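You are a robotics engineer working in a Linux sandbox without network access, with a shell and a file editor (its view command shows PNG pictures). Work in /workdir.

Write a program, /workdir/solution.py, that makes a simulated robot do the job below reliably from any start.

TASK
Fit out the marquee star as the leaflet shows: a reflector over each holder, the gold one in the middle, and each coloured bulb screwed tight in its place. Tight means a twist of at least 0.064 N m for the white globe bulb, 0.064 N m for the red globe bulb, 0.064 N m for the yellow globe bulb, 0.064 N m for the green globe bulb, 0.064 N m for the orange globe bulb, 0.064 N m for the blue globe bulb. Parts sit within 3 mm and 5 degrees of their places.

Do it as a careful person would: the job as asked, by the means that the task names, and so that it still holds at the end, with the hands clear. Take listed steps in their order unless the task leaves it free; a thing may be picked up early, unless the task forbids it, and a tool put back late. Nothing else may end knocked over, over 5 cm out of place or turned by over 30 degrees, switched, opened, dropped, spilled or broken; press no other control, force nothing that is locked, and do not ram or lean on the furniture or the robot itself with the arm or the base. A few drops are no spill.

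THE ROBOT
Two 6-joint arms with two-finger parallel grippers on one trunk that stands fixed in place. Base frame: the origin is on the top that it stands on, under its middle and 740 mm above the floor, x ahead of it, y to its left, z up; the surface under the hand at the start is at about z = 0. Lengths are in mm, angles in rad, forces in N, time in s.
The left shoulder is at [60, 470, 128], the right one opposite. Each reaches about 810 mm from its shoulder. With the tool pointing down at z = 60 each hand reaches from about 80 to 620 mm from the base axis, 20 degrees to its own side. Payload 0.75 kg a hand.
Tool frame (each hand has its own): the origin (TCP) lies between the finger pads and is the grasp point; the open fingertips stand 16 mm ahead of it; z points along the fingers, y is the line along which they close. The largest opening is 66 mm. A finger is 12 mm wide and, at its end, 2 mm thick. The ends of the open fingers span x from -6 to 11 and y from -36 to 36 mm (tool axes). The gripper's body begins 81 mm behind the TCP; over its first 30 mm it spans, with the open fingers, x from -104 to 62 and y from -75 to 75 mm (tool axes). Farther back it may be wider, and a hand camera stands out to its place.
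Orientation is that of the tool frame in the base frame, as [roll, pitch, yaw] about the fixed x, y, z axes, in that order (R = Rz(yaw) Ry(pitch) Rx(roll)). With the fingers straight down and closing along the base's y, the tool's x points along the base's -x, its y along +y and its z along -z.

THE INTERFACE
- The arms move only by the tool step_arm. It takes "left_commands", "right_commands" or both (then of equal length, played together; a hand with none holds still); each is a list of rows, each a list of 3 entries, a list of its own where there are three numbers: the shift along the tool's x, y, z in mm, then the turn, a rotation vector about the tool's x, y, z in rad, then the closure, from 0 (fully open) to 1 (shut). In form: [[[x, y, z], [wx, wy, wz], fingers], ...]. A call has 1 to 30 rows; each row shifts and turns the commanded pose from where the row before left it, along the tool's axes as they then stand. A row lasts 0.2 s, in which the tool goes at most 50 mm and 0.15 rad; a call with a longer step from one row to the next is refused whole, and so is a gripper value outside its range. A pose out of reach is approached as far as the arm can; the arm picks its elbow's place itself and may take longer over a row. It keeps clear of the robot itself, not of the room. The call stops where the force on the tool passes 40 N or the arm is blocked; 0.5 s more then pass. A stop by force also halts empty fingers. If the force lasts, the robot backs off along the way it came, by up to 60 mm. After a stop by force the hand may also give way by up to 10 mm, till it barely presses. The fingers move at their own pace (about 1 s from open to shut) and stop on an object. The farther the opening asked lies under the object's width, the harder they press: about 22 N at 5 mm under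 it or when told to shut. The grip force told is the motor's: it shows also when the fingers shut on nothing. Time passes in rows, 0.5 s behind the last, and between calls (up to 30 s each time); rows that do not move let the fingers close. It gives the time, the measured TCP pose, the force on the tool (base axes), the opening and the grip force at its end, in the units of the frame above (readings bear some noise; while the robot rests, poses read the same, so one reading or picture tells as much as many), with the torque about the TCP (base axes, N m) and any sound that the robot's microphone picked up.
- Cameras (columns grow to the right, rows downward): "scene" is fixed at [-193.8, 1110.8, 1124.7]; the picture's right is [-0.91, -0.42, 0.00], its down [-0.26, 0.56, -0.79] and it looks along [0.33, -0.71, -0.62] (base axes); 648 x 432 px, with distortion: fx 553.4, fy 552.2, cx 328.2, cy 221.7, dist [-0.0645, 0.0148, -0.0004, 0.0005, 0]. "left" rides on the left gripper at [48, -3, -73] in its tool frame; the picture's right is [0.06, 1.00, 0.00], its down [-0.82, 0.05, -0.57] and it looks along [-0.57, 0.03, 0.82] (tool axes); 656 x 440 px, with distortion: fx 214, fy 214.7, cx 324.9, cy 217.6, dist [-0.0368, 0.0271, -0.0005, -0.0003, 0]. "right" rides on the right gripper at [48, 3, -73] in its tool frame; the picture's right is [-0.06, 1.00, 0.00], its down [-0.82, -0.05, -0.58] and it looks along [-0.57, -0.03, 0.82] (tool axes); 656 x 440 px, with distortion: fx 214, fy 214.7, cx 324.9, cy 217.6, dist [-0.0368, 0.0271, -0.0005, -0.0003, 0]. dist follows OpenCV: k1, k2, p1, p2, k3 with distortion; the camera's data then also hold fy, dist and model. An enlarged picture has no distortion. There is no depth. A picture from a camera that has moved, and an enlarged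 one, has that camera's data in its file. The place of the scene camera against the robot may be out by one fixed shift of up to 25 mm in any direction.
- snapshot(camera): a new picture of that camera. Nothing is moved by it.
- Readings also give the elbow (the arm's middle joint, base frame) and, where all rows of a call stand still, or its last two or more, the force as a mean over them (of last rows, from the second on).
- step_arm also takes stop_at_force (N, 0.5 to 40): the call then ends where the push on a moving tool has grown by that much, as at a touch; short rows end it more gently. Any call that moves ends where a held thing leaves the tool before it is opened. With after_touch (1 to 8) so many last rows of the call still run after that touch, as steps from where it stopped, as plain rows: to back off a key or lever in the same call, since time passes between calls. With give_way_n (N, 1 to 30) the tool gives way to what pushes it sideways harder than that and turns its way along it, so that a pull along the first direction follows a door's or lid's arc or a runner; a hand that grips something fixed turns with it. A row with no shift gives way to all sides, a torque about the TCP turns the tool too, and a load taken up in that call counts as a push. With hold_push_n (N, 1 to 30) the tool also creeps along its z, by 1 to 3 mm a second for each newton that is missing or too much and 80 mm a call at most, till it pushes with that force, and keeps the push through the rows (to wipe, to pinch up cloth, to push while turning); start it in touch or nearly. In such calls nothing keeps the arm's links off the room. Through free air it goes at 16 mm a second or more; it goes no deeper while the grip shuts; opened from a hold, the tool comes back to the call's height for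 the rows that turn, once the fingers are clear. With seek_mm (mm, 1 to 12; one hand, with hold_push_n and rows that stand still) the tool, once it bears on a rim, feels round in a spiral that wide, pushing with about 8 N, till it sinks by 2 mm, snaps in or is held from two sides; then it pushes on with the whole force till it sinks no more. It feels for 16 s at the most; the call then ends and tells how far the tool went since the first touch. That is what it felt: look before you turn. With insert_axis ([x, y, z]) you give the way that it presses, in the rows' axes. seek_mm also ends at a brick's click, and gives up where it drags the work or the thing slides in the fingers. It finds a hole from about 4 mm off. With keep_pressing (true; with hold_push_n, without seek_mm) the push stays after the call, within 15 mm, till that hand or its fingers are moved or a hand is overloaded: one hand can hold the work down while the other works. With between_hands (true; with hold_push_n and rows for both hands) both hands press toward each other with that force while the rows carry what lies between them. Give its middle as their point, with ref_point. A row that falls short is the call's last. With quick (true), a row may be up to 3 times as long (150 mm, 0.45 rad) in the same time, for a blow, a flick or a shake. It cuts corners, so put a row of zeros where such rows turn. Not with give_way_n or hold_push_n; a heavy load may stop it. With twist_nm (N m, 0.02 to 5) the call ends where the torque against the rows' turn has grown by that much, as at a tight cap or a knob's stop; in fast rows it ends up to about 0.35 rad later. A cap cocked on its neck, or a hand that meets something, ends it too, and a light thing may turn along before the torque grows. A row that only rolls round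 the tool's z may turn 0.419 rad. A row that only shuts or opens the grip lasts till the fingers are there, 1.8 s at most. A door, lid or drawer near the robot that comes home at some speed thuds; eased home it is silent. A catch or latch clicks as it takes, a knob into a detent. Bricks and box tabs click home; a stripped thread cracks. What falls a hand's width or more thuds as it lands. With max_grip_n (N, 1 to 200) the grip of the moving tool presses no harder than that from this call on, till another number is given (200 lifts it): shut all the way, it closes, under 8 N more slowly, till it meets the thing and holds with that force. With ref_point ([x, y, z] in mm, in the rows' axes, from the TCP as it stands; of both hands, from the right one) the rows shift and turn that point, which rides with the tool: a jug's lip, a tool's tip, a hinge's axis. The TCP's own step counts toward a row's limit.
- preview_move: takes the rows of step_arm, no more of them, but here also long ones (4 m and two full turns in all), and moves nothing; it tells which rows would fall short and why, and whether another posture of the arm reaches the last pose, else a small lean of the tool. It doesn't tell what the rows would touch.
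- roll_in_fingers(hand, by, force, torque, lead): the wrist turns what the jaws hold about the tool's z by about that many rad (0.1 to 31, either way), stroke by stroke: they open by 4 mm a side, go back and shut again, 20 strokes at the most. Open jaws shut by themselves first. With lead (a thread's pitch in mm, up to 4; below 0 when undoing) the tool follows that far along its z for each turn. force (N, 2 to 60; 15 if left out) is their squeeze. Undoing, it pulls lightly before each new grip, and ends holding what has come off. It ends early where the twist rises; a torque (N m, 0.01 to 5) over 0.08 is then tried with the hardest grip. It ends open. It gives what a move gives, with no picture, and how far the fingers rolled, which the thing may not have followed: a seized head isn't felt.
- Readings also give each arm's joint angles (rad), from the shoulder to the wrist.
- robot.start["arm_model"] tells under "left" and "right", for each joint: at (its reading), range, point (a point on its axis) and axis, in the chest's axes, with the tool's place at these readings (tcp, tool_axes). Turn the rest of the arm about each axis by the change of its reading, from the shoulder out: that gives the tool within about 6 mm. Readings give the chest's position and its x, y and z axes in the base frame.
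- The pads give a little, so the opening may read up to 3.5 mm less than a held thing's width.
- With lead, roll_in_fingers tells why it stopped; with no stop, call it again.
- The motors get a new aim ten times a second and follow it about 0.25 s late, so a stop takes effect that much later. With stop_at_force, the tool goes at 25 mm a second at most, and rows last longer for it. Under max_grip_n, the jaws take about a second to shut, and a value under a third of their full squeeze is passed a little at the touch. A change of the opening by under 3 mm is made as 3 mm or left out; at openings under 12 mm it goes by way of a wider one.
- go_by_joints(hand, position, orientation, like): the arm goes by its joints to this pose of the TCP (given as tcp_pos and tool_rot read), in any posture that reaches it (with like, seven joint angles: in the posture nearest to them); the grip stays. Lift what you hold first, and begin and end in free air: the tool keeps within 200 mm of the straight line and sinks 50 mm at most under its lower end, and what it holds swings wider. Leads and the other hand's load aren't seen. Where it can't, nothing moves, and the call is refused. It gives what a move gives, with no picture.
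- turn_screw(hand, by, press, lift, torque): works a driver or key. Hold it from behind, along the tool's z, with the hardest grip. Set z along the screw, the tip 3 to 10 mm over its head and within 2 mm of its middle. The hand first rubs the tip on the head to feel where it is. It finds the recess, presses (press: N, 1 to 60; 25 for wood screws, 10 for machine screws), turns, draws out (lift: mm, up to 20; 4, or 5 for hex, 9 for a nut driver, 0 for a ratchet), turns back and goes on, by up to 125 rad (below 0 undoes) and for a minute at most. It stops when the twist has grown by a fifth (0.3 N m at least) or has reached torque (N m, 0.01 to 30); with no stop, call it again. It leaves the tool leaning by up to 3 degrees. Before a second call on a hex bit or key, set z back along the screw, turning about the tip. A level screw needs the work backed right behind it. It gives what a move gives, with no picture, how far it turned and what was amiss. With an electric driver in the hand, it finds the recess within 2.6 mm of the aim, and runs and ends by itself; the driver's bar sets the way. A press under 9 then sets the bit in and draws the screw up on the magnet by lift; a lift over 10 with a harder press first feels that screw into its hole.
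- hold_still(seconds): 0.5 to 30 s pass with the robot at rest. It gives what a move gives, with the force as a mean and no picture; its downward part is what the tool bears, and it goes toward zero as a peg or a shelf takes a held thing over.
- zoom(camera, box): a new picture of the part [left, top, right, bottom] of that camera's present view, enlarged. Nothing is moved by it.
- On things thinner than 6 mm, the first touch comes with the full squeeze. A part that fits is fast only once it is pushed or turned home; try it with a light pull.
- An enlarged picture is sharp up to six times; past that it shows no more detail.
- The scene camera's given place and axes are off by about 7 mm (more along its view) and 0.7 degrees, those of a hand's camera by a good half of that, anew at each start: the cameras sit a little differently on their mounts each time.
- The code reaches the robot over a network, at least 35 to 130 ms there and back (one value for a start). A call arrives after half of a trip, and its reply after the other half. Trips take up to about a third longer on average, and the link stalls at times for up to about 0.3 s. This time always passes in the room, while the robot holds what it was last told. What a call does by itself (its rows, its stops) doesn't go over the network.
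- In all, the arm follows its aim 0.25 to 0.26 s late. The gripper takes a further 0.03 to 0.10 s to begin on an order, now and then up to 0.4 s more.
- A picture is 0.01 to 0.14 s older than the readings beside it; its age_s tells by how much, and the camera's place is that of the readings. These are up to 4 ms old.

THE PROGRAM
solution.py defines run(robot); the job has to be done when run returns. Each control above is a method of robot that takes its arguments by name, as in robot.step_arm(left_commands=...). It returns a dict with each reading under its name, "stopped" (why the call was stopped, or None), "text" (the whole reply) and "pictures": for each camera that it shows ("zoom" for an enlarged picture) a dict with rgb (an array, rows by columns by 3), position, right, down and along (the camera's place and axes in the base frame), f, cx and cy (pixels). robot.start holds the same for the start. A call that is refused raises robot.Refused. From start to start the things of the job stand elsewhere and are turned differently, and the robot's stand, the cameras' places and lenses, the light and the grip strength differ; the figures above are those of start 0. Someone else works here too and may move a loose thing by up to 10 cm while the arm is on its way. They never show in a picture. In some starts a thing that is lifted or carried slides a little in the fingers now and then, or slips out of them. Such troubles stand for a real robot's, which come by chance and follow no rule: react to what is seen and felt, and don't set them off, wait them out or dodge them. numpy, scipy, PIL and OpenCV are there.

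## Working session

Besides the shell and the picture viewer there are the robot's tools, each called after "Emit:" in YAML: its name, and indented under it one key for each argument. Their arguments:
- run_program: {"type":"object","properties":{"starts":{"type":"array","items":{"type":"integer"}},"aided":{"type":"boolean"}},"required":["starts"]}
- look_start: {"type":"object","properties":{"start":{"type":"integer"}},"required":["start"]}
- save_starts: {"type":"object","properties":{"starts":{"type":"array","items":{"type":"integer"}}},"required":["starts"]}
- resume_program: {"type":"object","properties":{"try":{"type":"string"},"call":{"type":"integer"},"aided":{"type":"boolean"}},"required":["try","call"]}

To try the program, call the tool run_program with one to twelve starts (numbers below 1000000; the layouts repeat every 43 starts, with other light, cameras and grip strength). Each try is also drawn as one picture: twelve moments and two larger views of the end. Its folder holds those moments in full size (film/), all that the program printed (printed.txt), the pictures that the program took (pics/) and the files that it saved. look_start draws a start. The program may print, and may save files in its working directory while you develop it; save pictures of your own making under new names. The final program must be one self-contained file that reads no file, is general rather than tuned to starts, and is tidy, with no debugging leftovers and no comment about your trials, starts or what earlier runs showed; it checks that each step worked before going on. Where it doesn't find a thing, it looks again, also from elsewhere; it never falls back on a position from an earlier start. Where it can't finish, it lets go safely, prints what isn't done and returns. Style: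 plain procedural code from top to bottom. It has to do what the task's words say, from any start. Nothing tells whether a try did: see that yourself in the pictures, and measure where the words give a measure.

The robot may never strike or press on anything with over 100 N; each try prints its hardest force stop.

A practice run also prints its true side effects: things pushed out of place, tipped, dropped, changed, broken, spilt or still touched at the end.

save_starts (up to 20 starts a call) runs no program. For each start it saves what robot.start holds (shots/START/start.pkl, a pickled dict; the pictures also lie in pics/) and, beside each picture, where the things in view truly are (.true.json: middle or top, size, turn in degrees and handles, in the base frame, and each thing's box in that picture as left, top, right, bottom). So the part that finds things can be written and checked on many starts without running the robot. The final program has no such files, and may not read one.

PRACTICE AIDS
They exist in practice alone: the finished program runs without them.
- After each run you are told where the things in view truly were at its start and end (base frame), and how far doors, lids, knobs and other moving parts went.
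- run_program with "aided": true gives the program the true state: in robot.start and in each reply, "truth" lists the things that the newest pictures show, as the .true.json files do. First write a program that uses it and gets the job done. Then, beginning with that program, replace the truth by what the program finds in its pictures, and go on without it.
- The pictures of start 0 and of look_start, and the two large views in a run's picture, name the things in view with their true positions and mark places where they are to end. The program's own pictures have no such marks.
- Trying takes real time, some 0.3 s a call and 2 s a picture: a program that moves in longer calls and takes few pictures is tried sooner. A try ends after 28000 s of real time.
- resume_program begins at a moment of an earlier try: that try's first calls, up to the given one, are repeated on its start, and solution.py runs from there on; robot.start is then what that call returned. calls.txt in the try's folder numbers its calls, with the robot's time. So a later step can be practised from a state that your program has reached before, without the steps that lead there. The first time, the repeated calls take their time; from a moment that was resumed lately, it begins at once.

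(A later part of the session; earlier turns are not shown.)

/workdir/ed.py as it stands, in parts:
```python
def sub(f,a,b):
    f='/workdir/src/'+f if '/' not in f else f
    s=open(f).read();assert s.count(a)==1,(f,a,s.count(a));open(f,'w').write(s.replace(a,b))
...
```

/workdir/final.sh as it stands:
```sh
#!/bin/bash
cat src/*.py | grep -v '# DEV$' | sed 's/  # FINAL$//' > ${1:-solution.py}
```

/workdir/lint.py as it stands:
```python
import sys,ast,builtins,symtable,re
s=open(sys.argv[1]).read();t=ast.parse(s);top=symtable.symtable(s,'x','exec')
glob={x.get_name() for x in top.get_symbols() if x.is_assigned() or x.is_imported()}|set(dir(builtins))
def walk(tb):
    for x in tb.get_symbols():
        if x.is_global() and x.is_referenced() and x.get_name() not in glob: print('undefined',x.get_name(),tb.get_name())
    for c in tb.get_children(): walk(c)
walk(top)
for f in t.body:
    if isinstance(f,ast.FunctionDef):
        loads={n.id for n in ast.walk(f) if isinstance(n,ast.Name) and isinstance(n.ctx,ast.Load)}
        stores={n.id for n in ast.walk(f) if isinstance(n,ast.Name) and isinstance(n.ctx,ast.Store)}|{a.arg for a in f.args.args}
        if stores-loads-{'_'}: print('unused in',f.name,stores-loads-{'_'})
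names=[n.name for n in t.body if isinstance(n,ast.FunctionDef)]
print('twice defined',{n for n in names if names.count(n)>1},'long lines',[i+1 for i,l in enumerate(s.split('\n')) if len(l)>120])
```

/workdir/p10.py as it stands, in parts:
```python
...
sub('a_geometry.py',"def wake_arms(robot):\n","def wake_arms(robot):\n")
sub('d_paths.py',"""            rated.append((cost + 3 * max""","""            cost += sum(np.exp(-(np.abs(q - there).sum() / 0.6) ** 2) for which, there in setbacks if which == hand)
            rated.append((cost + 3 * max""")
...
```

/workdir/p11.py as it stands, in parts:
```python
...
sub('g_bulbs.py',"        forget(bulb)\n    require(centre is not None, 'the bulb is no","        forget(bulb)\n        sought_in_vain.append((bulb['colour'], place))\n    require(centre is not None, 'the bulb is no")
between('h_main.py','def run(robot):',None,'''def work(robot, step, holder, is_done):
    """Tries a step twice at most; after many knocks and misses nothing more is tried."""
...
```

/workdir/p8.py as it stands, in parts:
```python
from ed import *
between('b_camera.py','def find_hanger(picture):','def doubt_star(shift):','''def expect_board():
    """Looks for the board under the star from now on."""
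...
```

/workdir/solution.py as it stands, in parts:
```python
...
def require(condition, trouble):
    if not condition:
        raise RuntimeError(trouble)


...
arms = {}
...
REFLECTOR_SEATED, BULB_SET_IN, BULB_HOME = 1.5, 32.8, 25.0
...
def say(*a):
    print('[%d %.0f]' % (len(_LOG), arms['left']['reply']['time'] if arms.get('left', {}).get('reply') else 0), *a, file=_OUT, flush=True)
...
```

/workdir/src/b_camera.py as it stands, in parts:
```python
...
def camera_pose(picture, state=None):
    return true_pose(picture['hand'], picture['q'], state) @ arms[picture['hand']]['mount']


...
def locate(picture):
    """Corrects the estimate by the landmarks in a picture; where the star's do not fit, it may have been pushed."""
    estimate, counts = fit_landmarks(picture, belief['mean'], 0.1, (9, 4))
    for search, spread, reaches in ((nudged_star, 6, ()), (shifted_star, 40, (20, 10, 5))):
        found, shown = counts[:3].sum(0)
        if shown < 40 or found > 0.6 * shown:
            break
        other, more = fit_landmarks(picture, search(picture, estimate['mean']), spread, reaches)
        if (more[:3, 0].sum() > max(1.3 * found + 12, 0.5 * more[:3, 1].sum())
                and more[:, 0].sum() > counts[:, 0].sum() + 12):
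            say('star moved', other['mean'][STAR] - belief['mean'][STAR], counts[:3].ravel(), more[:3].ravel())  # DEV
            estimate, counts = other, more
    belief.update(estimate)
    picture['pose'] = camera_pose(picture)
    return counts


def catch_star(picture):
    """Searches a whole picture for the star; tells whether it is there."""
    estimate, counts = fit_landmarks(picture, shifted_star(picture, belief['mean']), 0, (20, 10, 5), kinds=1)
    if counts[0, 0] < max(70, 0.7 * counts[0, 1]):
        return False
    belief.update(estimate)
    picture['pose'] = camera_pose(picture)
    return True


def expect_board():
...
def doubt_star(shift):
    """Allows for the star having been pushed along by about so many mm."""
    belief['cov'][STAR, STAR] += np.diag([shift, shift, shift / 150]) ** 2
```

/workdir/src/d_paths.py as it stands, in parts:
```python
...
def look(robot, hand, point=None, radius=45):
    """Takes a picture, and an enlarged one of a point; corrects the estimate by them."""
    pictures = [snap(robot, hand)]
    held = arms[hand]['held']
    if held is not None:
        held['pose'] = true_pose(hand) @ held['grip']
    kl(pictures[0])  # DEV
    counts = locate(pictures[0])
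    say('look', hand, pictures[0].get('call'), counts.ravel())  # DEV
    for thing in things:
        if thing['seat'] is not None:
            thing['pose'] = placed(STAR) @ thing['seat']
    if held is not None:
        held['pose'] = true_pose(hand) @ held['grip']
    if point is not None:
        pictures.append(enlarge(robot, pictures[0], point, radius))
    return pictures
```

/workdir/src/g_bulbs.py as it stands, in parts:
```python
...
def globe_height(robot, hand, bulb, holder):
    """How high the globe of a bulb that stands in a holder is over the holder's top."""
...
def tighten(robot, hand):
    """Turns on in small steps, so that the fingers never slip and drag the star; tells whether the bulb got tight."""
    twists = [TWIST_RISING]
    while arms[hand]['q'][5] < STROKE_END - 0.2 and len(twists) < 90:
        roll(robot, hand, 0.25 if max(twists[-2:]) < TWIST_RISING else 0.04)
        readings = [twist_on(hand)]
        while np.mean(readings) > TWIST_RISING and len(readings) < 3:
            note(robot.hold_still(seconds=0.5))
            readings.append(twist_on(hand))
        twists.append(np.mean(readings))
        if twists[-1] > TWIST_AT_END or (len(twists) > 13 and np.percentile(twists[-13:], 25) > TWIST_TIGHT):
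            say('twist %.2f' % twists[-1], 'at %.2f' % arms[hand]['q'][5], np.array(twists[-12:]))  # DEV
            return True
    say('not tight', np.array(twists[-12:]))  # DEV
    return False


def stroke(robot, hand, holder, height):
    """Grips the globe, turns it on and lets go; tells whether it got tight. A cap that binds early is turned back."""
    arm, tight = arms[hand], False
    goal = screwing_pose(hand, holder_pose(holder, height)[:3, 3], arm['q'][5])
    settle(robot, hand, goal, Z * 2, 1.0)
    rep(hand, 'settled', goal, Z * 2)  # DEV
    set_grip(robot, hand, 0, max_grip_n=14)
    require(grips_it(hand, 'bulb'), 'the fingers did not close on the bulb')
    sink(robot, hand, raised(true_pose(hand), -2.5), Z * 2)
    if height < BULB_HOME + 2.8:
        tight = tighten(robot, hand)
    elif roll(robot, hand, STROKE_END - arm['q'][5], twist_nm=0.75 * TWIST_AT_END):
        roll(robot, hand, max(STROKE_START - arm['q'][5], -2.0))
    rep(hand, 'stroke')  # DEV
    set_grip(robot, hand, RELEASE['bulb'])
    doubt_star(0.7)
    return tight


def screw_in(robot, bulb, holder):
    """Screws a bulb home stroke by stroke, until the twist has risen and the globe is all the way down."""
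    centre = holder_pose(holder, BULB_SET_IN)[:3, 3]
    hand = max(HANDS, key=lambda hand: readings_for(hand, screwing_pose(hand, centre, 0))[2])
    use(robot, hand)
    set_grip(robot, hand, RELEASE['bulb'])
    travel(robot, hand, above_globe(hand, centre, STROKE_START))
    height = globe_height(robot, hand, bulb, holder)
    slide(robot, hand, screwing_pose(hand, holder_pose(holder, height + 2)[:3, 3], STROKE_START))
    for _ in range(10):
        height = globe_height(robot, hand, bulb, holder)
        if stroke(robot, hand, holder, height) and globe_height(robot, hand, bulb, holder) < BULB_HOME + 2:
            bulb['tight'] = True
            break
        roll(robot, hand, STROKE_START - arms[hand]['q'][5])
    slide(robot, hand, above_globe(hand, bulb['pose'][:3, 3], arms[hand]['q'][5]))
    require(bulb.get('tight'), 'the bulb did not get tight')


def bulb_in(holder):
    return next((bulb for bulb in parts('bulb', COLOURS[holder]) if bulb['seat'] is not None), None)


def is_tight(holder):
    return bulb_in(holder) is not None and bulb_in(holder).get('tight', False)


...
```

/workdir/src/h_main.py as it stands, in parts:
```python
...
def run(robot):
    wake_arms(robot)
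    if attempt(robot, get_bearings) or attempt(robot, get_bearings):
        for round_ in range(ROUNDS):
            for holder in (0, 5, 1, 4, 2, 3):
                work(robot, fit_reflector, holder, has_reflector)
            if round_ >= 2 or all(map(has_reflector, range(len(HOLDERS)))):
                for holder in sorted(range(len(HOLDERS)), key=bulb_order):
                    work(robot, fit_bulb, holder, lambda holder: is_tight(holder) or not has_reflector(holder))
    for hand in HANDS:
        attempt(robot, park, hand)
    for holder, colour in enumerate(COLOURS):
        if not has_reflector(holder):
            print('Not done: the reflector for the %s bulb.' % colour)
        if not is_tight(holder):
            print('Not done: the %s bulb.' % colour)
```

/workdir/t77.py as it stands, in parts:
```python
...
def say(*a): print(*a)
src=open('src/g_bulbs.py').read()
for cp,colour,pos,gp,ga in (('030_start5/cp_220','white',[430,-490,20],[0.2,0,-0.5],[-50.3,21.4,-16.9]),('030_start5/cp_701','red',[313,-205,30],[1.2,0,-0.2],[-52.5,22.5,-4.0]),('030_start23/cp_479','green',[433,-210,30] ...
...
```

```bash
cd /workdir; python3 - <<'E'
from ed import *
sub('d_paths.py',"    counts = locate(pictures[0])\n","    locate(pictures[0])  # FINAL\n    counts = locate(pictures[0])  # DEV\n")
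sub('b_camera.py',"    picture['pose'] = camera_pose(picture)\n    return counts\n","    picture['pose'] = camera_pose(picture)\n    return counts  # DEV\n")
sub('g_bulbs.py','so that the fingers never slip and drag the star; tells whether the bulb got tight."""','so that the fingers never slip and drag the star; returns the twist once tight."""')
sub('g_bulbs.py',"""            return True
    say('not tight', np.array(twists[-12:]))  # DEV
    return False""","""            return max(twists)
    say('not tight', np.array(twists[-12:]))  # DEV
    return None""")
sub('g_bulbs.py','lets go; tells whether it got tight. A cap that binds early is turned back."""\n    arm, tight = arms[hand], False','lets go; returns the twist once tight. A cap that binds early is turned back."""\n    arm, twist = arms[hand], None')
sub('g_bulbs.py',"        tight = tighten(robot, hand)","        twist = tighten(robot, hand)")
sub('g_bulbs.py',"    doubt_star(0.7)\n    return tight","    doubt_star(0.7)\n    return twist")
sub('g_bulbs.py',"""        if stroke(robot, hand, holder, height) and globe_height(robot, hand, bulb, holder) < BULB_HOME + 2:
            bulb['tight'] = True
            break""","""        twist = stroke(robot, hand, holder, height)
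        if twist and globe_height(robot, hand, bulb, holder) < BULB_HOME + 2:
            bulb['twist'] = twist
            break""")
sub('g_bulbs.py',"require(bulb.get('tight'), 'the bulb did not get tight')","require('twist' in bulb, 'the bulb did not get tight')")
sub('g_bulbs.py',"bulb_in(holder).get('tight', False)","'twist' in bulb_in(holder)")
sub('h_main.py',"""        if not is_tight(holder):
            print('Not done: the %s bulb.' % colour)""","""        if is_tight(holder):
            print('The %s bulb is screwed home with %.2f N m.' % (colour, bulb_in(holder)['twist']))
        else:
            print('Not done: the %s bulb.' % colour)""")
E
grep -n "tight'" src/*.py; ./final.sh; python3 lint.py solution.py; python3 -c "import solution; print(solution.run)"; cp solution.py final_032.py; grep -n "#" solution.py | grep -v "^[0-9]*:# ---" | cut -c1-150
```

```text
src/g_bulbs.py:200:    say('not tight', np.array(twists[-12:]))  # DEV
src/g_bulbs.py:240:    require('twist' in bulb, 'the bulb did not get tight')
unused in finger_edge {'outer'}
unused in any_edge {'inner', 'outer'}
twice defined set() long lines []
<function run at 0x7f2ff51779c0>
96:# The joints are soft: how far an aim has to lead its joint against friction, how far the joint
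97:# sags per N m of load, and by how much its resting place scatters (rad).
102:# One estimate holds all that the pictures correct. Per arm: joint offsets, droop under gravity,
103:# base shift, tool shift and turn, and joint slack, which holds only near the present posture.
104:# Then x, y and yaw of the star and of the board.
114:# The hands and postures at which a move was stopped or a grasp missed.
373:# The three edges that outline a finger, as corners in the tool frame with the gripper open.
458:# Kinds of edge: from the colours inside and outside and the slope across, its strength and whether it is one.
583:# In the star's frame x points to the hanger. Holder 0 is the middle one, the others run counter-clockwise.
597:# The parts: each a dict with kind, colour, pose (its z is the part's axis) and seat, its pose on the star or None.
774:# A bulb's origin is the middle of its globe, and its cap points along -z.
776:# The collar and the cap, each as the radii and depths of the circles that bound it.
778:# A reflector's origin is the middle of its rim, and its bowl opens along +z.
780:# Radius and depth of the rim's two edges, the foot of the inner wall, the hole and the foot of the outer wall.
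891:# Heights and tilts (degrees) at which a reflector comes to rest against something.
919:# Per bulb colour: the range of hue (degrees) and of saturation.
1051:# The gripper in the tool frame: its rail, its camera and the box opposite; and one finger, with y from its pad.
1223:# High places from which a hand looks across the table: x, y toward its own side, and its turn toward the other side.
1227:# Places of the board from above which all the parts show, and further ones for a part that has gone astray.
1232:# The colours and places of bulbs that a closer look did not find.
1386:# Per kind of part: the openings to take it and to let it go with, the grip force, and the range of its held width.
1391:# How much farther toward the fingertips a part may sit where there is no room for a deep grip.
1393:# Heights of the origins over a holder's top: of a seated reflector, and of a bulb set in and screwed home.
1395:# Places of the board's frame at which a part may be laid down.
1712:# With the first grips the camera sees the cap go into a holder; the others only serve to lay a bulb down better.
1719:# The wrist's angles at the start and the end of a screwing stroke.
1721:# Twists (N m), the wrist's friction included: as the cap begins to seat, when it is tight, and at the thread's end.
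```

Emit:
run_program:
  starts: [30,31,32,33,34,35,36,37,38,39,40,41]

```text
start 30: the program ran to its end; ended at 1038 s after 868 calls; force stops 0; side effects: none; picture: runs/032_start30/film.png
truly, at the start (base frame, mm): gold reflector middle [374.0, 273.0, 20.0], turned -90.0 degrees; silver reflector middle [545.0, 215.0, 15.0], turned 140.0 degrees; silver reflector middle [274.0, 144.0, 20.0], turned -159.0 degrees; silver reflector middle [374.0, 168.0, 20.0], turned -90.0 degrees; silver reflector middle [469.0, 168.0, 20.0], turned -90.0 degrees; silver reflector middle [279.0, 273.0, 20.0], turned -90.0 degrees; white globe bulb middle [334.0, -464.0, 24.0], turned 104.0 degrees; red globe bulb middle [374.0, -262.0, 42.0], turned -90.0 degrees; yellow globe bulb middle [506.0, -309.0, 31.0], turned 109.0 degrees; green globe bulb middle [469.0, -262.0, 42.0], turned -90.0 degrees; orange globe bulb middle [279.0, -262.0, 42.0], turned -90.0 degrees; blue globe bulb middle [220.0, -436.0, 20.0], turned 77.0 degrees; marquee star middle [376.0, -47.0, 32.0], turned -90.0 degrees; black project board middle [374.0, -47.0, 13.0], turned -90.0 degrees; marquee star leaflet middle [644.0, -47.0, 133.0], turned -90.0 degrees
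truly, at the end (base frame, mm): gold reflector middle [352.0, -48.0, 45.0], turned -43.0 degrees; silver reflector middle [545.0, 215.0, 15.0], turned 140.0 degrees; silver reflector middle [377.0, -126.0, 45.0], turned -56.0 degrees; silver reflector middle [378.0, 30.0, 45.0], turned 124.0 degrees; silver reflector middle [285.0, -95.0, 45.0], turned -103.0 degrees; silver reflector middle [435.0, -48.0, 45.0], turned -7.0 degrees; white globe bulb middle [352.0, -48.0, 68.0], turned -93.0 degrees; red globe bulb middle [434.0, -49.0, 68.0], turned -43.0 degrees; yellow globe bulb middle [378.0, 30.0, 68.0], turned -100.0 degrees; green globe bulb middle [469.0, -262.0, 42.0], turned -90.0 degrees; orange globe bulb middle [286.0, -95.0, 68.0], turned -67.0 degrees; blue globe bulb middle [377.0, -126.0, 68.0], turned 166.0 degrees; blue t-shirt middle [353.0, 484.0, 46.0], its own corners (two of the hem, then the upper outer ends) [[311.0, 386.0, 2.0], [329.0, 418.0, 1.0], [392.0, 387.0, 30.0], [379.0, 388.0, 4.0]], the middle of its top edge [374.0, 543.0, 79.0], 12% lying open; black project board middle [374.0, -47.0, 13.0], turned -90.0 degrees; marquee star middle [376.0, -48.0, 32.0], turned -91.0 degrees
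fit_reflector: the part cannot be got at
fit_reflector: the part cannot be got at
fit_reflector: the part cannot be got at
fit_reflector: the part cannot be got at
fit_reflector: the part cannot be got at
fit_reflector: the part cannot be got at
fit_reflector: the part cannot be got at
fit_reflector: the part cannot be got at
fit_reflector: the part cannot be got at
fit_reflector: the part cannot be got at
The white bulb is screwed home with 0.28 N m.
The red bulb is screwed home with 0.22 N m.
The yellow bulb is screwed home with 0.20 N m.
Not done: the reflector for the green bulb.
Not done: the green bulb.
The orange bulb is screwed home with 0.28 N m.
The blue bulb is screwed home with 0.29 N m.

start 31: the program ran to its end; ended at 1022 s after 896 calls; force stops 0; side effects: none; picture: runs/032_start31/film.png
truly, at the start (base frame, mm): gold reflector middle [544.0, 278.0, 15.0], turned 41.0 degrees; silver reflector middle [469.0, 273.0, 20.0], turned -90.0 degrees; silver reflector middle [279.0, 168.0, 20.0], turned -90.0 degrees; silver reflector middle [374.0, 168.0, 20.0], turned -90.0 degrees; silver reflector middle [469.0, 168.0, 20.0], turned -90.0 degrees; silver reflector middle [279.0, 273.0, 20.0], turned -90.0 degrees; white globe bulb middle [396.0, -491.0, 17.0], turned -44.0 degrees; red globe bulb middle [374.0, -262.0, 42.0], turned -90.0 degrees; yellow globe bulb middle [618.0, -325.0, 17.0], turned -126.0 degrees; green globe bulb middle [469.0, -262.0, 42.0], turned -90.0 degrees; orange globe bulb middle [279.0, -262.0, 42.0], turned -90.0 degrees; blue globe bulb middle [287.0, -457.0, 20.0], turned -2.0 degrees; marquee star middle [376.0, -47.0, 32.0], turned -90.0 degrees; black project board middle [374.0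, -47.0, 13.0], turned -90.0 degrees; marquee star leaflet middle [644.0, -47.0, 133.0], turned -90.0 degrees
truly, at the end (base frame, mm): gold reflector middle [353.0, -46.0, 45.0], turned -14.0 degrees; silver reflector middle [378.0, -123.0, 45.0], turned 161.0 degrees; silver reflector middle [435.0, -46.0, 45.0], turned 17.0 degrees; silver reflector middle [378.0, 33.0, 45.0], turned -69.0 degrees; silver reflector middle [287.0, 3.0, 45.0], turned -169.0 degrees; silver reflector middle [286.0, -94.0, 45.0], turned -19.0 degrees; white globe bulb middle [353.0, -46.0, 68.0], turned 0.0 degrees; red globe bulb middle [435.0, -45.0, 68.0], turned -56.0 degrees; yellow globe bulb middle [378.0, 32.0, 68.0], turned 12.0 degrees; green globe bulb middle [286.0, 2.0, 68.0], turned -70.0 degrees; orange globe bulb middle [287.0, -94.0, 68.0], turned -66.0 degrees; blue globe bulb middle [378.0, -124.0, 68.0], turned -173.0 degrees; blue t-shirt middle [353.0, 484.0, 46.0], its own corners (two of the hem, then the upper outer ends) [[311.0, 386.0, 2.0], [329.0, 418.0, 1.0], [392.0, 387.0, 30.0], [379.0, 388.0, 4.0]], the middle of its top edge [374.0, 543.0, 79.0], 12% lying open; black project board middle [374.0, -46.0, 13.0], turned -90.0 degrees; marquee star middle [377.0, -46.0, 32.0], turned -90.0 degrees
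The white bulb is screwed home with 0.38 N m.
The red bulb is screwed home with 0.36 N m.
The yellow bulb is screwed home with 0.25 N m.
The green bulb is screwed home with 0.22 N m.
The orange bulb is screwed home with 0.30 N m.
The blue bulb is screwed home with 0.22 N m.

start 32: the program ran to its end; ended at 1259 s after 1143 calls; force stops 0; side effects: none; picture: runs/032_start32/film.png
truly, at the start (base frame, mm): gold reflector middle [374.0, 273.0, 20.0], turned -90.0 degrees; silver reflector middle [469.0, 273.0, 20.0], turned -90.0 degrees; silver reflector middle [203.0, 311.0, 15.0], turned -69.0 degrees; silver reflector middle [374.0, 149.0, 20.0], turned 24.0 degrees; silver reflector middle [469.0, 168.0, 20.0], turned -90.0 degrees; silver reflector middle [279.0, 273.0, 20.0], turned -90.0 degrees; white globe bulb middle [407.0, -460.0, 20.0], turned -88.0 degrees; red globe bulb middle [374.0, -262.0, 42.0], turned -90.0 degrees; yellow globe bulb middle [527.0, -374.0, 30.0], turned 91.0 degrees; green globe bulb middle [523.0, -254.0, 35.0], turned 27.0 degrees; orange globe bulb middle [317.0, -201.0, 28.0], turned 69.0 degrees; blue globe bulb middle [378.0, -399.0, 33.0], turned -97.0 degrees; marquee star middle [376.0, -47.0, 32.0], turned -90.0 degrees; black project board middle [374.0, -47.0, 13.0], turned -90.0 degrees; marquee star leaflet middle [644.0, -47.0, 133.0], turned -90.0 degrees; blue t-shirt middle [353.0, 484.0, 46.0], its own corners (two of the hem, then the upper outer ends) [[311.0, 386.0, 2.0], [329.0, 418.0, 1.0], [392.0, 387.0, 30.0], [379.0, 388.0, 4.0]], the middle of its top edge [374.0, 543.0, 79.0], 12% lying open
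truly, at the end (base frame, mm): gold reflector middle [352.0, -45.0, 45.0], turned -50.0 degrees; silver reflector middle [434.0, -45.0, 45.0], turned 155.0 degrees; silver reflector middle [377.0, -123.0, 45.0], turned 63.0 degrees; silver reflector middle [286.0, -94.0, 45.0], turned 95.0 degrees; silver reflector middle [285.0, 3.0, 45.0], turned -146.0 degrees; silver reflector middle [377.0, 33.0, 45.0], turned -70.0 degrees; white globe bulb middle [352.0, -46.0, 68.0], turned -85.0 degrees; red globe bulb middle [434.0, -46.0, 68.0], turned -55.0 degrees; yellow globe bulb middle [377.0, 32.0, 68.0], turned -49.0 degrees; green globe bulb middle [286.0, 2.0, 68.0], turned -175.0 degrees; orange globe bulb middle [286.0, -94.0, 68.0], turned 88.0 degrees; blue globe bulb middle [377.0, -124.0, 68.0], turned 165.0 degrees; blue t-shirt middle [353.0, 484.0, 46.0], its own corners (two of the hem, then the upper outer ends) [[311.0, 386.0, 2.0], [329.0, 418.0, 1.0], [392.0, 387.0, 30.0], [379.0, 388.0, 4.0]], the middle of its top edge [374.0, 543.0, 79.0], 12% lying open; black project board middle [374.0, -47.0, 13.0], turned -90.0 degrees; marquee star middle [376.0, -46.0, 32.0], turned -90.0 degrees
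fit_reflector: the grip no longer serves
fit_bulb: stopped in row 3 (right hand): the held thing left the tool; the commanded pose is now the measured one
The white bulb is screwed home with 0.23 N m.
The red bulb is screwed home with 0.35 N m.
The yellow bulb is screwed home with 0.22 N m.
The green bulb is screwed home with 0.34 N m.
The orange bulb is screwed home with 0.34 N m.
The blue bulb is screwed home with 0.23 N m.

start 33: the program ran to its end; ended at 1340 s after 1226 calls; force stops 0; side effects: none; picture: runs/032_start33/film.png
truly, at the start (base frame, mm): gold reflector middle [374.0, 273.0, 20.0], turned -90.0 degrees; silver reflector middle [545.0, 250.0, 15.0], turned -92.0 degrees; silver reflector middle [279.0, 168.0, 20.0], turned -90.0 degrees; silver reflector middle [374.0, 168.0, 20.0], turned -90.0 degrees; silver reflector middle [481.0, 142.0, 20.0], turned 93.0 degrees; silver reflector middle [206.0, 284.0, 16.0], turned -12.0 degrees; white globe bulb middle [374.0, -367.0, 42.0], turned -90.0 degrees; red globe bulb middle [365.0, -214.0, 31.0], turned 130.0 degrees; yellow globe bulb middle [578.0, -279.0, 24.0], turned 35.0 degrees; green globe bulb middle [469.0, -262.0, 42.0], turned -90.0 degrees; orange globe bulb middle [279.0, -262.0, 42.0], turned -90.0 degrees; blue globe bulb middle [204.0, -427.0, 20.0], turned 7.0 degrees; marquee star middle [376.0, -47.0, 32.0], turned -90.0 degrees; black project board middle [374.0, -47.0, 13.0], turned -90.0 degrees; marquee star leaflet middle [644.0, -47.0, 133.0], turned -90.0 degrees
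truly, at the end (base frame, mm): gold reflector middle [353.0, -45.0, 45.0], turned 4.0 degrees; silver reflector middle [378.0, 32.0, 45.0], turned -76.0 degrees; silver reflector middle [286.0, -93.0, 45.0], turned -43.0 degrees; silver reflector middle [434.0, -45.0, 45.0], turned 161.0 degrees; silver reflector middle [286.0, 3.0, 45.0], turned 107.0 degrees; silver reflector middle [378.0, -124.0, 45.0], turned 105.0 degrees; white globe bulb middle [353.0, -45.0, 68.0], turned -35.0 degrees; red globe bulb middle [435.0, -46.0, 68.0], turned 146.0 degrees; yellow globe bulb middle [578.0, -279.0, 24.0], turned 35.0 degrees; green globe bulb middle [286.0, 3.0, 68.0], turned -91.0 degrees; orange globe bulb middle [286.0, -93.0, 68.0], turned -91.0 degrees; blue globe bulb middle [378.0, -123.0, 68.0], turned -162.0 degrees; blue t-shirt middle [353.0, 484.0, 46.0], its own corners (two of the hem, then the upper outer ends) [[311.0, 386.0, 2.0], [329.0, 418.0, 1.0], [392.0, 387.0, 30.0], [379.0, 388.0, 4.0]], the middle of its top edge [374.0, 543.0, 79.0], 12% lying open; black project board middle [375.0, -46.0, 13.0], turned -90.0 degrees; marquee star middle [377.0, -45.0, 32.0], turned -90.0 degrees
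fit_reflector: stopped in row 11 (left hand): the held thing left the tool; the commanded pose is now the measured one
fit_reflector: stopped in row 5 (left hand): the held thing left the tool; the commanded pose is now the measured one
fit_bulb: the part cannot be got at
fit_bulb: the part cannot be got at
fit_bulb: the part cannot be got at
fit_bulb: the part cannot be got at
fit_bulb: the part cannot be got at
fit_bulb: the part cannot be got at
fit_bulb: the part cannot be got at
fit_bulb: the part cannot be got at
fit_bulb: the part cannot be got at
fit_bulb: the part cannot be got at
The white bulb is screwed home with 0.18 N m.
The red bulb is screwed home with 0.26 N m.
Not done: the yellow bulb.
The green bulb is screwed home with 0.26 N m.
The orange bulb is screwed home with 0.28 N m.
The blue bulb is screwed home with 0.24 N m.

start 34: the program ran to its end; ended at 1229 s after 1097 calls; force stops 0; side effects: none; picture: runs/032_start34/film.png
truly, at the start (base frame, mm): gold reflector middle [539.0, 326.0, 15.0], turned 171.0 degrees; silver reflector middle [545.0, 224.0, 15.0], turned -28.0 degrees; silver reflector middle [206.0, 296.0, 16.0], turned -78.0 degrees; silver reflector middle [374.0, 168.0, 20.0], turned -90.0 degrees; silver reflector middle [469.0, 168.0, 20.0], turned -90.0 degrees; silver reflector middle [279.0, 273.0, 20.0], turned -90.0 degrees; white globe bulb middle [375.0, -299.0, 30.0], turned 72.0 degrees; red globe bulb middle [378.0, -224.0, 31.0], turned 144.0 degrees; yellow globe bulb middle [495.0, -440.0, 24.0], turned -87.0 degrees; green globe bulb middle [497.0, -217.0, 31.0], turned 80.0 degrees; orange globe bulb middle [279.0, -262.0, 42.0], turned -90.0 degrees; blue globe bulb middle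 [301.0, -438.0, 20.0], turned 16.0 degrees; marquee star middle [376.0, -47.0, 32.0], turned -90.0 degrees; black project board middle [374.0, -47.0, 13.0], turned -90.0 degrees; marquee star leaflet middle [644.0, -47.0, 133.0], turned -90.0 degrees; blue t-shirt middle [353.0, 485.0, 46.0], its own corners (two of the hem, then the upper outer ends) [[310.0, 386.0, 2.0], [328.0, 418.0, 1.0], [392.0, 388.0, 30.0], [378.0, 389.0, 4.0]], the middle of its top edge [374.0, 543.0, 79.0], 12% lying open
truly, at the end (base frame, mm): gold reflector middle [351.0, -47.0, 45.0], turned 92.0 degrees; silver reflector middle [286.0, 2.0, 45.0], turned -168.0 degrees; silver reflector middle [376.0, -125.0, 45.0], turned 45.0 degrees; silver reflector middle [285.0, -94.0, 45.0], turned -17.0 degrees; silver reflector middle [378.0, 31.0, 45.0], turned -90.0 degrees; silver reflector middle [434.0, -48.0, 45.0], turned 153.0 degrees; white globe bulb middle [352.0, -47.0, 68.0], turned 145.0 degrees; red globe bulb middle [434.0, -48.0, 68.0], turned 155.0 degrees; yellow globe bulb middle [378.0, 31.0, 68.0], turned -177.0 degrees; green globe bulb middle [286.0, 2.0, 68.0], turned -160.0 degrees; orange globe bulb middle [285.0, -94.0, 68.0], turned -67.0 degrees; blue globe bulb middle [376.0, -125.0, 68.0], turned -91.0 degrees; blue t-shirt middle [353.0, 485.0, 46.0], its own corners (two of the hem, then the upper outer ends) [[310.0, 386.0, 2.0], [328.0, 418.0, 1.0], [392.0, 388.0, 30.0], [378.0, 389.0, 4.0]], the middle of its top edge [374.0, 543.0, 79.0], 12% lying open; black project board middle [374.0, -46.0, 13.0], turned -90.0 degrees; marquee star middle [376.0, -47.0, 32.0], turned -91.0 degrees
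The white bulb is screwed home with 0.25 N m.
The red bulb is screwed home with 0.29 N m.
The yellow bulb is screwed home with 0.42 N m.
The green bulb is screwed home with 0.32 N m.
The orange bulb is screwed home with 0.34 N m.
The blue bulb is screwed home with 0.26 N m.

start 35: the program ran to its end; ended at 1132 s after 980 calls; force stops 0; side effects: none; picture: runs/032_start35/film.png
truly, at the start (base frame, mm): gold reflector middle [374.0, 273.0, 20.0], turned -90.0 degrees; silver reflector middle [540.0, 318.0, 15.0], turned 162.0 degrees; silver reflector middle [279.0, 168.0, 20.0], turned -90.0 degrees; silver reflector middle [372.0, 147.0, 20.0], turned -96.0 degrees; silver reflector middle [494.0, 158.0, 20.0], turned 0.0 degrees; silver reflector middle [279.0, 273.0, 20.0], turned -90.0 degrees; white globe bulb middle [374.0, -367.0, 42.0], turned -90.0 degrees; red globe bulb middle [374.0, -262.0, 42.0], turned -90.0 degrees; yellow globe bulb middle [507.0, -427.0, 20.0], turned -38.0 degrees; green globe bulb middle [517.0, -262.0, 31.0], turned -13.0 degrees; orange globe bulb middle [279.0, -262.0, 42.0], turned -90.0 degrees; blue globe bulb middle [310.0, -453.0, 20.0], turned -82.0 degrees; marquee star middle [376.0, -47.0, 32.0], turned -90.0 degrees; black project board middle [374.0, -47.0, 13.0], turned -90.0 degrees; marquee star leaflet middle [644.0, -47.0, 133.0], turned -90.0 degrees
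truly, at the end (base frame, mm): gold reflector middle [351.0, -47.0, 45.0], turned -42.0 degrees; silver reflector middle [377.0, -125.0, 45.0], turned 46.0 degrees; silver reflector middle [285.0, -96.0, 45.0], turned -64.0 degrees; silver reflector middle [377.0, 31.0, 45.0], turned 122.0 degrees; silver reflector middle [285.0, 1.0, 45.0], turned 29.0 degrees; silver reflector middle [434.0, -48.0, 45.0], turned -5.0 degrees; white globe bulb middle [352.0, -47.0, 68.0], turned -28.0 degrees; red globe bulb middle [434.0, -47.0, 68.0], turned -43.0 degrees; yellow globe bulb middle [377.0, 31.0, 68.0], turned -148.0 degrees; green globe bulb middle [286.0, 1.0, 68.0], turned -145.0 degrees; orange globe bulb middle [286.0, -96.0, 68.0], turned -54.0 degrees; blue globe bulb middle [377.0, -125.0, 68.0], turned -107.0 degrees; blue t-shirt middle [353.0, 485.0, 46.0], its own corners (two of the hem, then the upper outer ends) [[310.0, 386.0, 2.0], [328.0, 418.0, 1.0], [392.0, 388.0, 30.0], [378.0, 389.0, 4.0]], the middle of its top edge [374.0, 543.0, 79.0], 12% lying open; black project board middle [374.0, -47.0, 13.0], turned -90.0 degrees; marquee star middle [376.0, -47.0, 32.0], turned -90.0 degrees
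The white bulb is screwed home with 0.20 N m.
The red bulb is screwed home with 0.17 N m.
The yellow bulb is screwed home with 0.23 N m.
The green bulb is screwed home with 0.19 N m.
The orange bulb is screwed home with 0.22 N m.
The blue bulb is screwed home with 0.23 N m.

start 36: the program ran to its end; ended at 1138 s after 989 calls; force stops 0; side effects: none; picture: runs/032_start36/film.png
truly, at the start (base frame, mm): gold reflector middle [543.0, 257.0, 15.0], turned 77.0 degrees; silver reflector middle [469.0, 273.0, 20.0], turned -90.0 degrees; silver reflector middle [279.0, 168.0, 20.0], turned -90.0 degrees; silver reflector middle [374.0, 168.0, 20.0], turned -90.0 degrees; silver reflector middle [479.0, 146.0, 20.0], turned -123.0 degrees; silver reflector middle [206.0, 260.0, 16.0], turned -88.0 degrees; white globe bulb middle [366.0, -466.0, 20.0], turned 174.0 degrees; red globe bulb middle [385.0, -223.0, 35.0], turned 84.0 degrees; yellow globe bulb middle [510.0, -405.0, 30.0], turned 70.0 degrees; green globe bulb middle [469.0, -262.0, 42.0], turned -90.0 degrees; orange globe bulb middle [279.0, -262.0, 42.0], turned -90.0 degrees; blue globe bulb middle [279.0, -367.0, 42.0], turned -90.0 degrees; marquee star middle [376.0, -47.0, 32.0], turned -90.0 degrees; black project board middle [374.0, -47.0, 13.0], turned -90.0 degrees; marquee star leaflet middle [644.0, -47.0, 133.0], turned -90.0 degrees
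truly, at the end (base frame, mm): gold reflector middle [351.0, -46.0, 45.0], turned 28.0 degrees; silver reflector middle [434.0, -47.0, 45.0], turned -41.0 degrees; silver reflector middle [377.0, 32.0, 45.0], turned -67.0 degrees; silver reflector middle [286.0, 2.0, 45.0], turned -126.0 degrees; silver reflector middle [286.0, -95.0, 45.0], turned -134.0 degrees; silver reflector middle [377.0, -125.0, 45.0], turned 34.0 degrees; white globe bulb middle [352.0, -47.0, 68.0], turned -100.0 degrees; red globe bulb middle [434.0, -47.0, 68.0], turned -124.0 degrees; yellow globe bulb middle [377.0, 31.0, 68.0], turned -130.0 degrees; green globe bulb middle [285.0, 1.0, 68.0], turned -39.0 degrees; orange globe bulb middle [285.0, -95.0, 68.0], turned -61.0 degrees; blue globe bulb middle [377.0, -125.0, 68.0], turned -53.0 degrees; blue t-shirt middle [353.0, 484.0, 46.0], its own corners (two of the hem, then the upper outer ends) [[311.0, 386.0, 2.0], [329.0, 418.0, 1.0], [392.0, 387.0, 30.0], [379.0, 388.0, 4.0]], the middle of its top edge [374.0, 543.0, 79.0], 12% lying open; black project board middle [374.0, -47.0, 13.0], turned -90.0 degrees; marquee star middle [376.0, -47.0, 32.0], turned -90.0 degrees
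The white bulb is screwed home with 0.17 N m.
The red bulb is screwed home with 0.22 N m.
The yellow bulb is screwed home with 0.28 N m.
The green bulb is screwed home with 0.18 N m.
The orange bulb is screwed home with 0.18 N m.
The blue bulb is screwed home with 0.24 N m.

start 37: the program ran to its end; ended at 1322 s after 1116 calls; force stops 0; side effects: none; picture: runs/032_start37/film.png
truly, at the start (base frame, mm): gold reflector middle [374.0, 273.0, 20.0], turned -90.0 degrees; silver reflector middle [543.0, 248.0, 15.0], turned 163.0 degrees; silver reflector middle [279.0, 168.0, 20.0], turned -90.0 degrees; silver reflector middle [374.0, 168.0, 20.0], turned -90.0 degrees; silver reflector middle [469.0, 168.0, 20.0], turned -90.0 degrees; silver reflector middle [279.0, 273.0, 20.0], turned -90.0 degrees; white globe bulb middle [346.0, -484.0, 16.0], turned -108.0 degrees; red globe bulb middle [374.0, -262.0, 42.0], turned -90.0 degrees; yellow globe bulb middle [515.0, -352.0, 31.0], turned -155.0 degrees; green globe bulb middle [506.0, -195.0, 31.0], turned 94.0 degrees; orange globe bulb middle [268.0, -215.0, 31.0], turned 138.0 degrees; blue globe bulb middle [279.0, -511.0, 17.0], turned 42.0 degrees; marquee star middle [376.0, -47.0, 32.0], turned -90.0 degrees; black project board middle [374.0, -47.0, 13.0], turned -90.0 degrees; marquee star leaflet middle [644.0, -47.0, 133.0], turned -90.0 degrees; blue t-shirt middle [353.0, 485.0, 46.0], its own corners (two of the hem, then the upper outer ends) [[310.0, 386.0, 2.0], [328.0, 418.0, 1.0], [392.0, 388.0, 30.0], [378.0, 389.0, 4.0]], the middle of its top edge [374.0, 543.0, 79.0], 12% lying open
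truly, at the end (base frame, mm): gold reflector middle [352.0, -47.0, 45.0], turned -42.0 degrees; silver reflector middle [376.0, 31.0, 45.0], turned 177.0 degrees; silver reflector middle [378.0, -124.0, 45.0], turned 19.0 degrees; silver reflector middle [434.0, -46.0, 45.0], turned 5.0 degrees; silver reflector middle [287.0, -95.0, 45.0], turned -96.0 degrees; silver reflector middle [285.0, 0.0, 45.0], turned -107.0 degrees; white globe bulb middle [352.0, -47.0, 68.0], turned -109.0 degrees; red globe bulb middle [434.0, -46.0, 68.0], turned -42.0 degrees; yellow globe bulb middle [377.0, 31.0, 68.0], turned -169.0 degrees; green globe bulb middle [285.0, 1.0, 68.0], turned 175.0 degrees; orange globe bulb middle [286.0, -96.0, 68.0], turned 174.0 degrees; blue globe bulb middle [378.0, -125.0, 68.0], turned 113.0 degrees; blue t-shirt middle [353.0, 485.0, 46.0], its own corners (two of the hem, then the upper outer ends) [[310.0, 386.0, 2.0], [328.0, 418.0, 1.0], [392.0, 388.0, 30.0], [378.0, 389.0, 4.0]], the middle of its top edge [374.0, 543.0, 79.0], 12% lying open; black project board middle [374.0, -47.0, 13.0], turned -90.0 degrees; marquee star middle [376.0, -47.0, 32.0], turned -89.0 degrees
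fit_reflector: the part does not show in the fingers
fit_bulb: the fingers did not close on the part
fit_bulb: the fingers did not close on the part
fit_bulb: the bulb has turned in the fingers
The white bulb is screwed home with 0.27 N m.
The red bulb is screwed home with 0.23 N m.
The yellow bulb is screwed home with 0.24 N m.
The green bulb is screwed home with 0.29 N m.
The orange bulb is screwed home with 0.18 N m.
The blue bulb is screwed home with 0.20 N m.

start 38: the program ran to its end; ended at 1149 s after 1059 calls; force stops 0; side effects: none; picture: runs/032_start38/film.png
truly, at the start (base frame, mm): gold reflector middle [374.0, 273.0, 20.0], turned -90.0 degrees; silver reflector middle [540.0, 265.0, 17.0], turned 98.0 degrees; silver reflector middle [279.0, 168.0, 20.0], turned -90.0 degrees; silver reflector middle [374.0, 168.0, 20.0], turned -90.0 degrees; silver reflector middle [450.0, 146.0, 20.0], turned -59.0 degrees; silver reflector middle [279.0, 273.0, 20.0], turned -90.0 degrees; white globe bulb middle [283.0, -444.0, 20.0], turned 160.0 degrees; red globe bulb middle [374.0, -262.0, 42.0], turned -90.0 degrees; yellow globe bulb middle [516.0, -370.0, 30.0], turned -162.0 degrees; green globe bulb middle [462.0, -231.0, 33.0], turned 96.0 degrees; orange globe bulb middle [279.0, -262.0, 42.0], turned -90.0 degrees; blue globe bulb middle [425.0, -448.0, 20.0], turned -79.0 degrees; marquee star middle [376.0, -47.0, 32.0], turned -90.0 degrees; black project board middle [374.0, -47.0, 13.0], turned -90.0 degrees; marquee star leaflet middle [648.0, -45.0, 133.0], turned -90.0 degrees
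truly, at the end (base frame, mm): gold reflector middle [352.0, -46.0, 45.0], turned -42.0 degrees; silver reflector middle [377.0, -124.0, 45.0], turned 42.0 degrees; silver reflector middle [285.0, -93.0, 45.0], turned -64.0 degrees; silver reflector middle [285.0, 3.0, 45.0], turned -127.0 degrees; silver reflector middle [378.0, 32.0, 45.0], turned -51.0 degrees; silver reflector middle [434.0, -46.0, 45.0], turned -6.0 degrees; white globe bulb middle [352.0, -46.0, 68.0], turned -108.0 degrees; red globe bulb middle [434.0, -46.0, 68.0], turned -56.0 degrees; yellow globe bulb middle [378.0, 32.0, 68.0], turned -172.0 degrees; green globe bulb middle [286.0, 3.0, 68.0], turned -134.0 degrees; orange globe bulb middle [285.0, -94.0, 68.0], turned -66.0 degrees; blue globe bulb middle [377.0, -124.0, 68.0], turned -75.0 degrees; blue t-shirt middle [353.0, 484.0, 46.0], its own corners (two of the hem, then the upper outer ends) [[311.0, 386.0, 2.0], [329.0, 418.0, 1.0], [392.0, 387.0, 30.0], [379.0, 388.0, 4.0]], the middle of its top edge [374.0, 543.0, 79.0], 12% lying open; black project board middle [374.0, -47.0, 13.0], turned -90.0 degrees; marquee star middle [376.0, -46.0, 32.0], turned -90.0 degrees
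The white bulb is screwed home with 0.26 N m.
The red bulb is screwed home with 0.33 N m.
The yellow bulb is screwed home with 0.41 N m.
The green bulb is screwed home with 0.33 N m.
The orange bulb is screwed home with 0.31 N m.
The blue bulb is screwed home with 0.35 N m.

start 39: the program ran to its end; ended at 1109 s after 999 calls; force stops 1, the hardest at 43 N; side effects: none; picture: runs/032_start39/film.png
truly, at the start (base frame, mm): gold reflector middle [374.0, 273.0, 20.0], turned -90.0 degrees; silver reflector middle [545.0, 294.0, 15.0], turned 170.0 degrees; silver reflector middle [279.0, 168.0, 20.0], turned -90.0 degrees; silver reflector middle [374.0, 168.0, 20.0], turned -90.0 degrees; silver reflector middle [469.0, 168.0, 20.0], turned -90.0 degrees; silver reflector middle [279.0, 273.0, 20.0], turned -90.0 degrees; white globe bulb middle [412.0, -448.0, 20.0], turned 82.0 degrees; red globe bulb middle [360.0, -223.0, 30.0], turned 79.0 degrees; yellow globe bulb middle [469.0, -367.0, 42.0], turned -90.0 degrees; green globe bulb middle [469.0, -262.0, 42.0], turned -90.0 degrees; orange globe bulb middle [279.0, -262.0, 42.0], turned -90.0 degrees; blue globe bulb middle [250.0, -447.0, 20.0], turned 71.0 degrees; marquee star middle [376.0, -47.0, 32.0], turned -90.0 degrees; black project board middle [374.0, -47.0, 13.0], turned -90.0 degrees; marquee star leaflet middle [644.0, -47.0, 133.0], turned -90.0 degrees; blue t-shirt middle [353.0, 484.0, 46.0], its own corners (two of the hem, then the upper outer ends) [[311.0, 386.0, 2.0], [329.0, 418.0, 1.0], [392.0, 387.0, 30.0], [379.0, 388.0, 4.0]], the middle of its top edge [374.0, 543.0, 79.0], 12% lying open
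truly, at the end (base frame, mm): gold reflector middle [352.0, -47.0, 45.0], turned -44.0 degrees; silver reflector middle [377.0, -125.0, 45.0], turned 104.0 degrees; silver reflector middle [435.0, -48.0, 45.0], turned -21.0 degrees; silver reflector middle [378.0, 31.0, 45.0], turned -44.0 degrees; silver reflector middle [287.0, 2.0, 45.0], turned -114.0 degrees; silver reflector middle [286.0, -94.0, 45.0], turned -81.0 degrees; white globe bulb middle [352.0, -47.0, 68.0], turned -179.0 degrees; red globe bulb middle [434.0, -48.0, 68.0], turned 162.0 degrees; yellow globe bulb middle [378.0, 31.0, 68.0], turned -76.0 degrees; green globe bulb middle [286.0, 2.0, 68.0], turned -41.0 degrees; orange globe bulb middle [285.0, -95.0, 68.0], turned -67.0 degrees; blue globe bulb middle [377.0, -125.0, 68.0], turned -59.0 degrees; blue t-shirt middle [353.0, 484.0, 46.0], its own corners (two of the hem, then the upper outer ends) [[311.0, 386.0, 2.0], [329.0, 418.0, 1.0], [392.0, 387.0, 30.0], [379.0, 388.0, 4.0]], the middle of its top edge [374.0, 543.0, 79.0], 12% lying open; black project board middle [374.0, -47.0, 13.0], turned -90.0 degrees; marquee star middle [376.0, -47.0, 32.0], turned -91.0 degrees
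fit_bulb: stopped in row 1 (right hand): the force on the tool passed its limit at 43 N (the readings are from after the stop); the commanded pose is now the measured one
The white bulb is screwed home with 0.17 N m.
The red bulb is screwed home with 0.39 N m.
The yellow bulb is screwed home with 0.37 N m.
The green bulb is screwed home with 0.27 N m.
The orange bulb is screwed home with 0.25 N m.
The blue bulb is screwed home with 0.17 N m.

start 40: the program ran to its end; ended at 1188 s after 1077 calls; force stops 0; side effects: none; picture: runs/032_start40/film.png
truly, at the start (base frame, mm): gold reflector middle [374.0, 273.0, 20.0], turned -90.0 degrees; silver reflector middle [469.0, 273.0, 20.0], turned -90.0 degrees; silver reflector middle [279.0, 168.0, 20.0], turned -90.0 degrees; silver reflector middle [374.0, 168.0, 20.0], turned -90.0 degrees; silver reflector middle [476.0, 144.0, 20.0], turned -67.0 degrees; silver reflector middle [279.0, 273.0, 20.0], turned -90.0 degrees; white globe bulb middle [374.0, -367.0, 42.0], turned -90.0 degrees; red globe bulb middle [354.0, -220.0, 31.0], turned 62.0 degrees; yellow globe bulb middle [675.0, -377.0, 20.0], turned -1.0 degrees; green globe bulb middle [505.0, -233.0, 31.0], turned -91.0 degrees; orange globe bulb middle [279.0, -262.0, 42.0], turned -90.0 degrees; blue globe bulb middle [393.0, -463.0, 20.0], turned -77.0 degrees; marquee star middle [376.0, -47.0, 32.0], turned -90.0 degrees; black project board middle [374.0, -47.0, 13.0], turned -90.0 degrees; marquee star leaflet middle [644.0, -47.0, 133.0], turned -90.0 degrees; blue t-shirt middle [353.0, 484.0, 46.0], its own corners (two of the hem, then the upper outer ends) [[311.0, 386.0, 2.0], [329.0, 418.0, 1.0], [392.0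, 387.0, 30.0], [379.0, 388.0, 4.0]], the middle of its top edge [374.0, 543.0, 79.0], 12% lying open
truly, at the end (base frame, mm): gold reflector middle [353.0, -46.0, 45.0], turned -42.0 degrees; silver reflector middle [435.0, -46.0, 45.0], turned -102.0 degrees; silver reflector middle [378.0, -124.0, 45.0], turned 17.0 degrees; silver reflector middle [379.0, 33.0, 45.0], turned 124.0 degrees; silver reflector middle [286.0, 2.0, 45.0], turned -19.0 degrees; silver reflector middle [287.0, -95.0, 45.0], turned -6.0 degrees; white globe bulb middle [353.0, -46.0, 68.0], turned -29.0 degrees; red globe bulb middle [435.0, -46.0, 68.0], turned -85.0 degrees; yellow globe bulb middle [378.0, 32.0, 68.0], turned 80.0 degrees; green globe bulb middle [287.0, 2.0, 68.0], turned 149.0 degrees; orange globe bulb middle [287.0, -94.0, 68.0], turned -65.0 degrees; blue globe bulb middle [379.0, -124.0, 68.0], turned -113.0 degrees; blue t-shirt middle [353.0, 484.0, 46.0], its own corners (two of the hem, then the upper outer ends) [[311.0, 386.0, 2.0], [329.0, 418.0, 1.0], [392.0, 387.0, 30.0], [379.0, 388.0, 4.0]], the middle of its top edge [374.0, 543.0, 79.0], 12% lying open; black project board middle [375.0, -46.0, 13.0], turned -90.0 degrees; marquee star middle [377.0, -46.0, 32.0], turned -90.0 degrees
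The white bulb is screwed home with 0.20 N m.
The red bulb is screwed home with 0.25 N m.
The yellow bulb is screwed home with 0.18 N m.
The green bulb is screwed home with 0.50 N m.
The orange bulb is screwed home with 0.22 N m.
The blue bulb is screwed home with 0.21 N m.

start 41: the program ran to its end; ended at 1184 s after 1106 calls; force stops 0; side effects: none; picture: runs/032_start41/film.png
truly, at the start (base frame, mm): gold reflector middle [374.0, 273.0, 20.0], turned -90.0 degrees; silver reflector middle [532.0, 295.0, 20.0], turned -89.0 degrees; silver reflector middle [206.0, 273.0, 16.0], turned 167.0 degrees; silver reflector middle [374.0, 168.0, 20.0], turned -90.0 degrees; silver reflector middle [469.0, 168.0, 20.0], turned -90.0 degrees; silver reflector middle [297.0, 154.0, 20.0], turned -103.0 degrees; white globe bulb middle [431.0, -449.0, 20.0], turned 156.0 degrees; red globe bulb middle [396.0, -217.0, 35.0], turned 87.0 degrees; yellow globe bulb middle [510.0, -331.0, 30.0], turned 63.0 degrees; green globe bulb middle [469.0, -262.0, 42.0], turned -90.0 degrees; orange globe bulb middle [279.0, -262.0, 42.0], turned -90.0 degrees; blue globe bulb middle [276.0, -454.0, 20.0], turned -139.0 degrees; marquee star middle [376.0, -47.0, 32.0], turned -90.0 degrees; black project board middle [374.0, -47.0, 13.0], turned -90.0 degrees; marquee star leaflet middle [648.0, -7.0, 133.0], turned -90.0 degrees
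truly, at the end (base frame, mm): gold reflector middle [353.0, -46.0, 45.0], turned -45.0 degrees; silver reflector middle [286.0, -93.0, 45.0], turned -175.0 degrees; silver reflector middle [378.0, -124.0, 45.0], turned -85.0 degrees; silver reflector middle [286.0, 3.0, 45.0], turned -102.0 degrees; silver reflector middle [378.0, 32.0, 45.0], turned -66.0 degrees; silver reflector middle [434.0, -46.0, 45.0], turned -56.0 degrees; white globe bulb middle [353.0, -46.0, 68.0], turned -159.0 degrees; red globe bulb middle [435.0, -46.0, 68.0], turned -75.0 degrees; yellow globe bulb middle [379.0, 32.0, 68.0], turned -93.0 degrees; green globe bulb middle [287.0, 3.0, 68.0], turned -30.0 degrees; orange globe bulb middle [286.0, -94.0, 68.0], turned -66.0 degrees; blue globe bulb middle [378.0, -124.0, 68.0], turned -114.0 degrees; blue t-shirt middle [353.0, 484.0, 46.0], its own corners (two of the hem, then the upper outer ends) [[311.0, 386.0, 2.0], [329.0, 418.0, 1.0], [392.0, 387.0, 30.0], [379.0, 388.0, 4.0]], the middle of its top edge [374.0, 543.0, 79.0], 12% lying open; black project board middle [375.0, -46.0, 13.0], turned -90.0 degrees; marquee star middle [377.0, -46.0, 32.0], turned -90.0 degrees
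The white bulb is screwed home with 0.24 N m.
The red bulb is screwed home with 0.18 N m.
The yellow bulb is screwed home with 0.29 N m.
The green bulb is screwed home with 0.31 N m.
The orange bulb is screwed home with 0.23 N m.
The blue bulb is screwed home with 0.19 N m.
```

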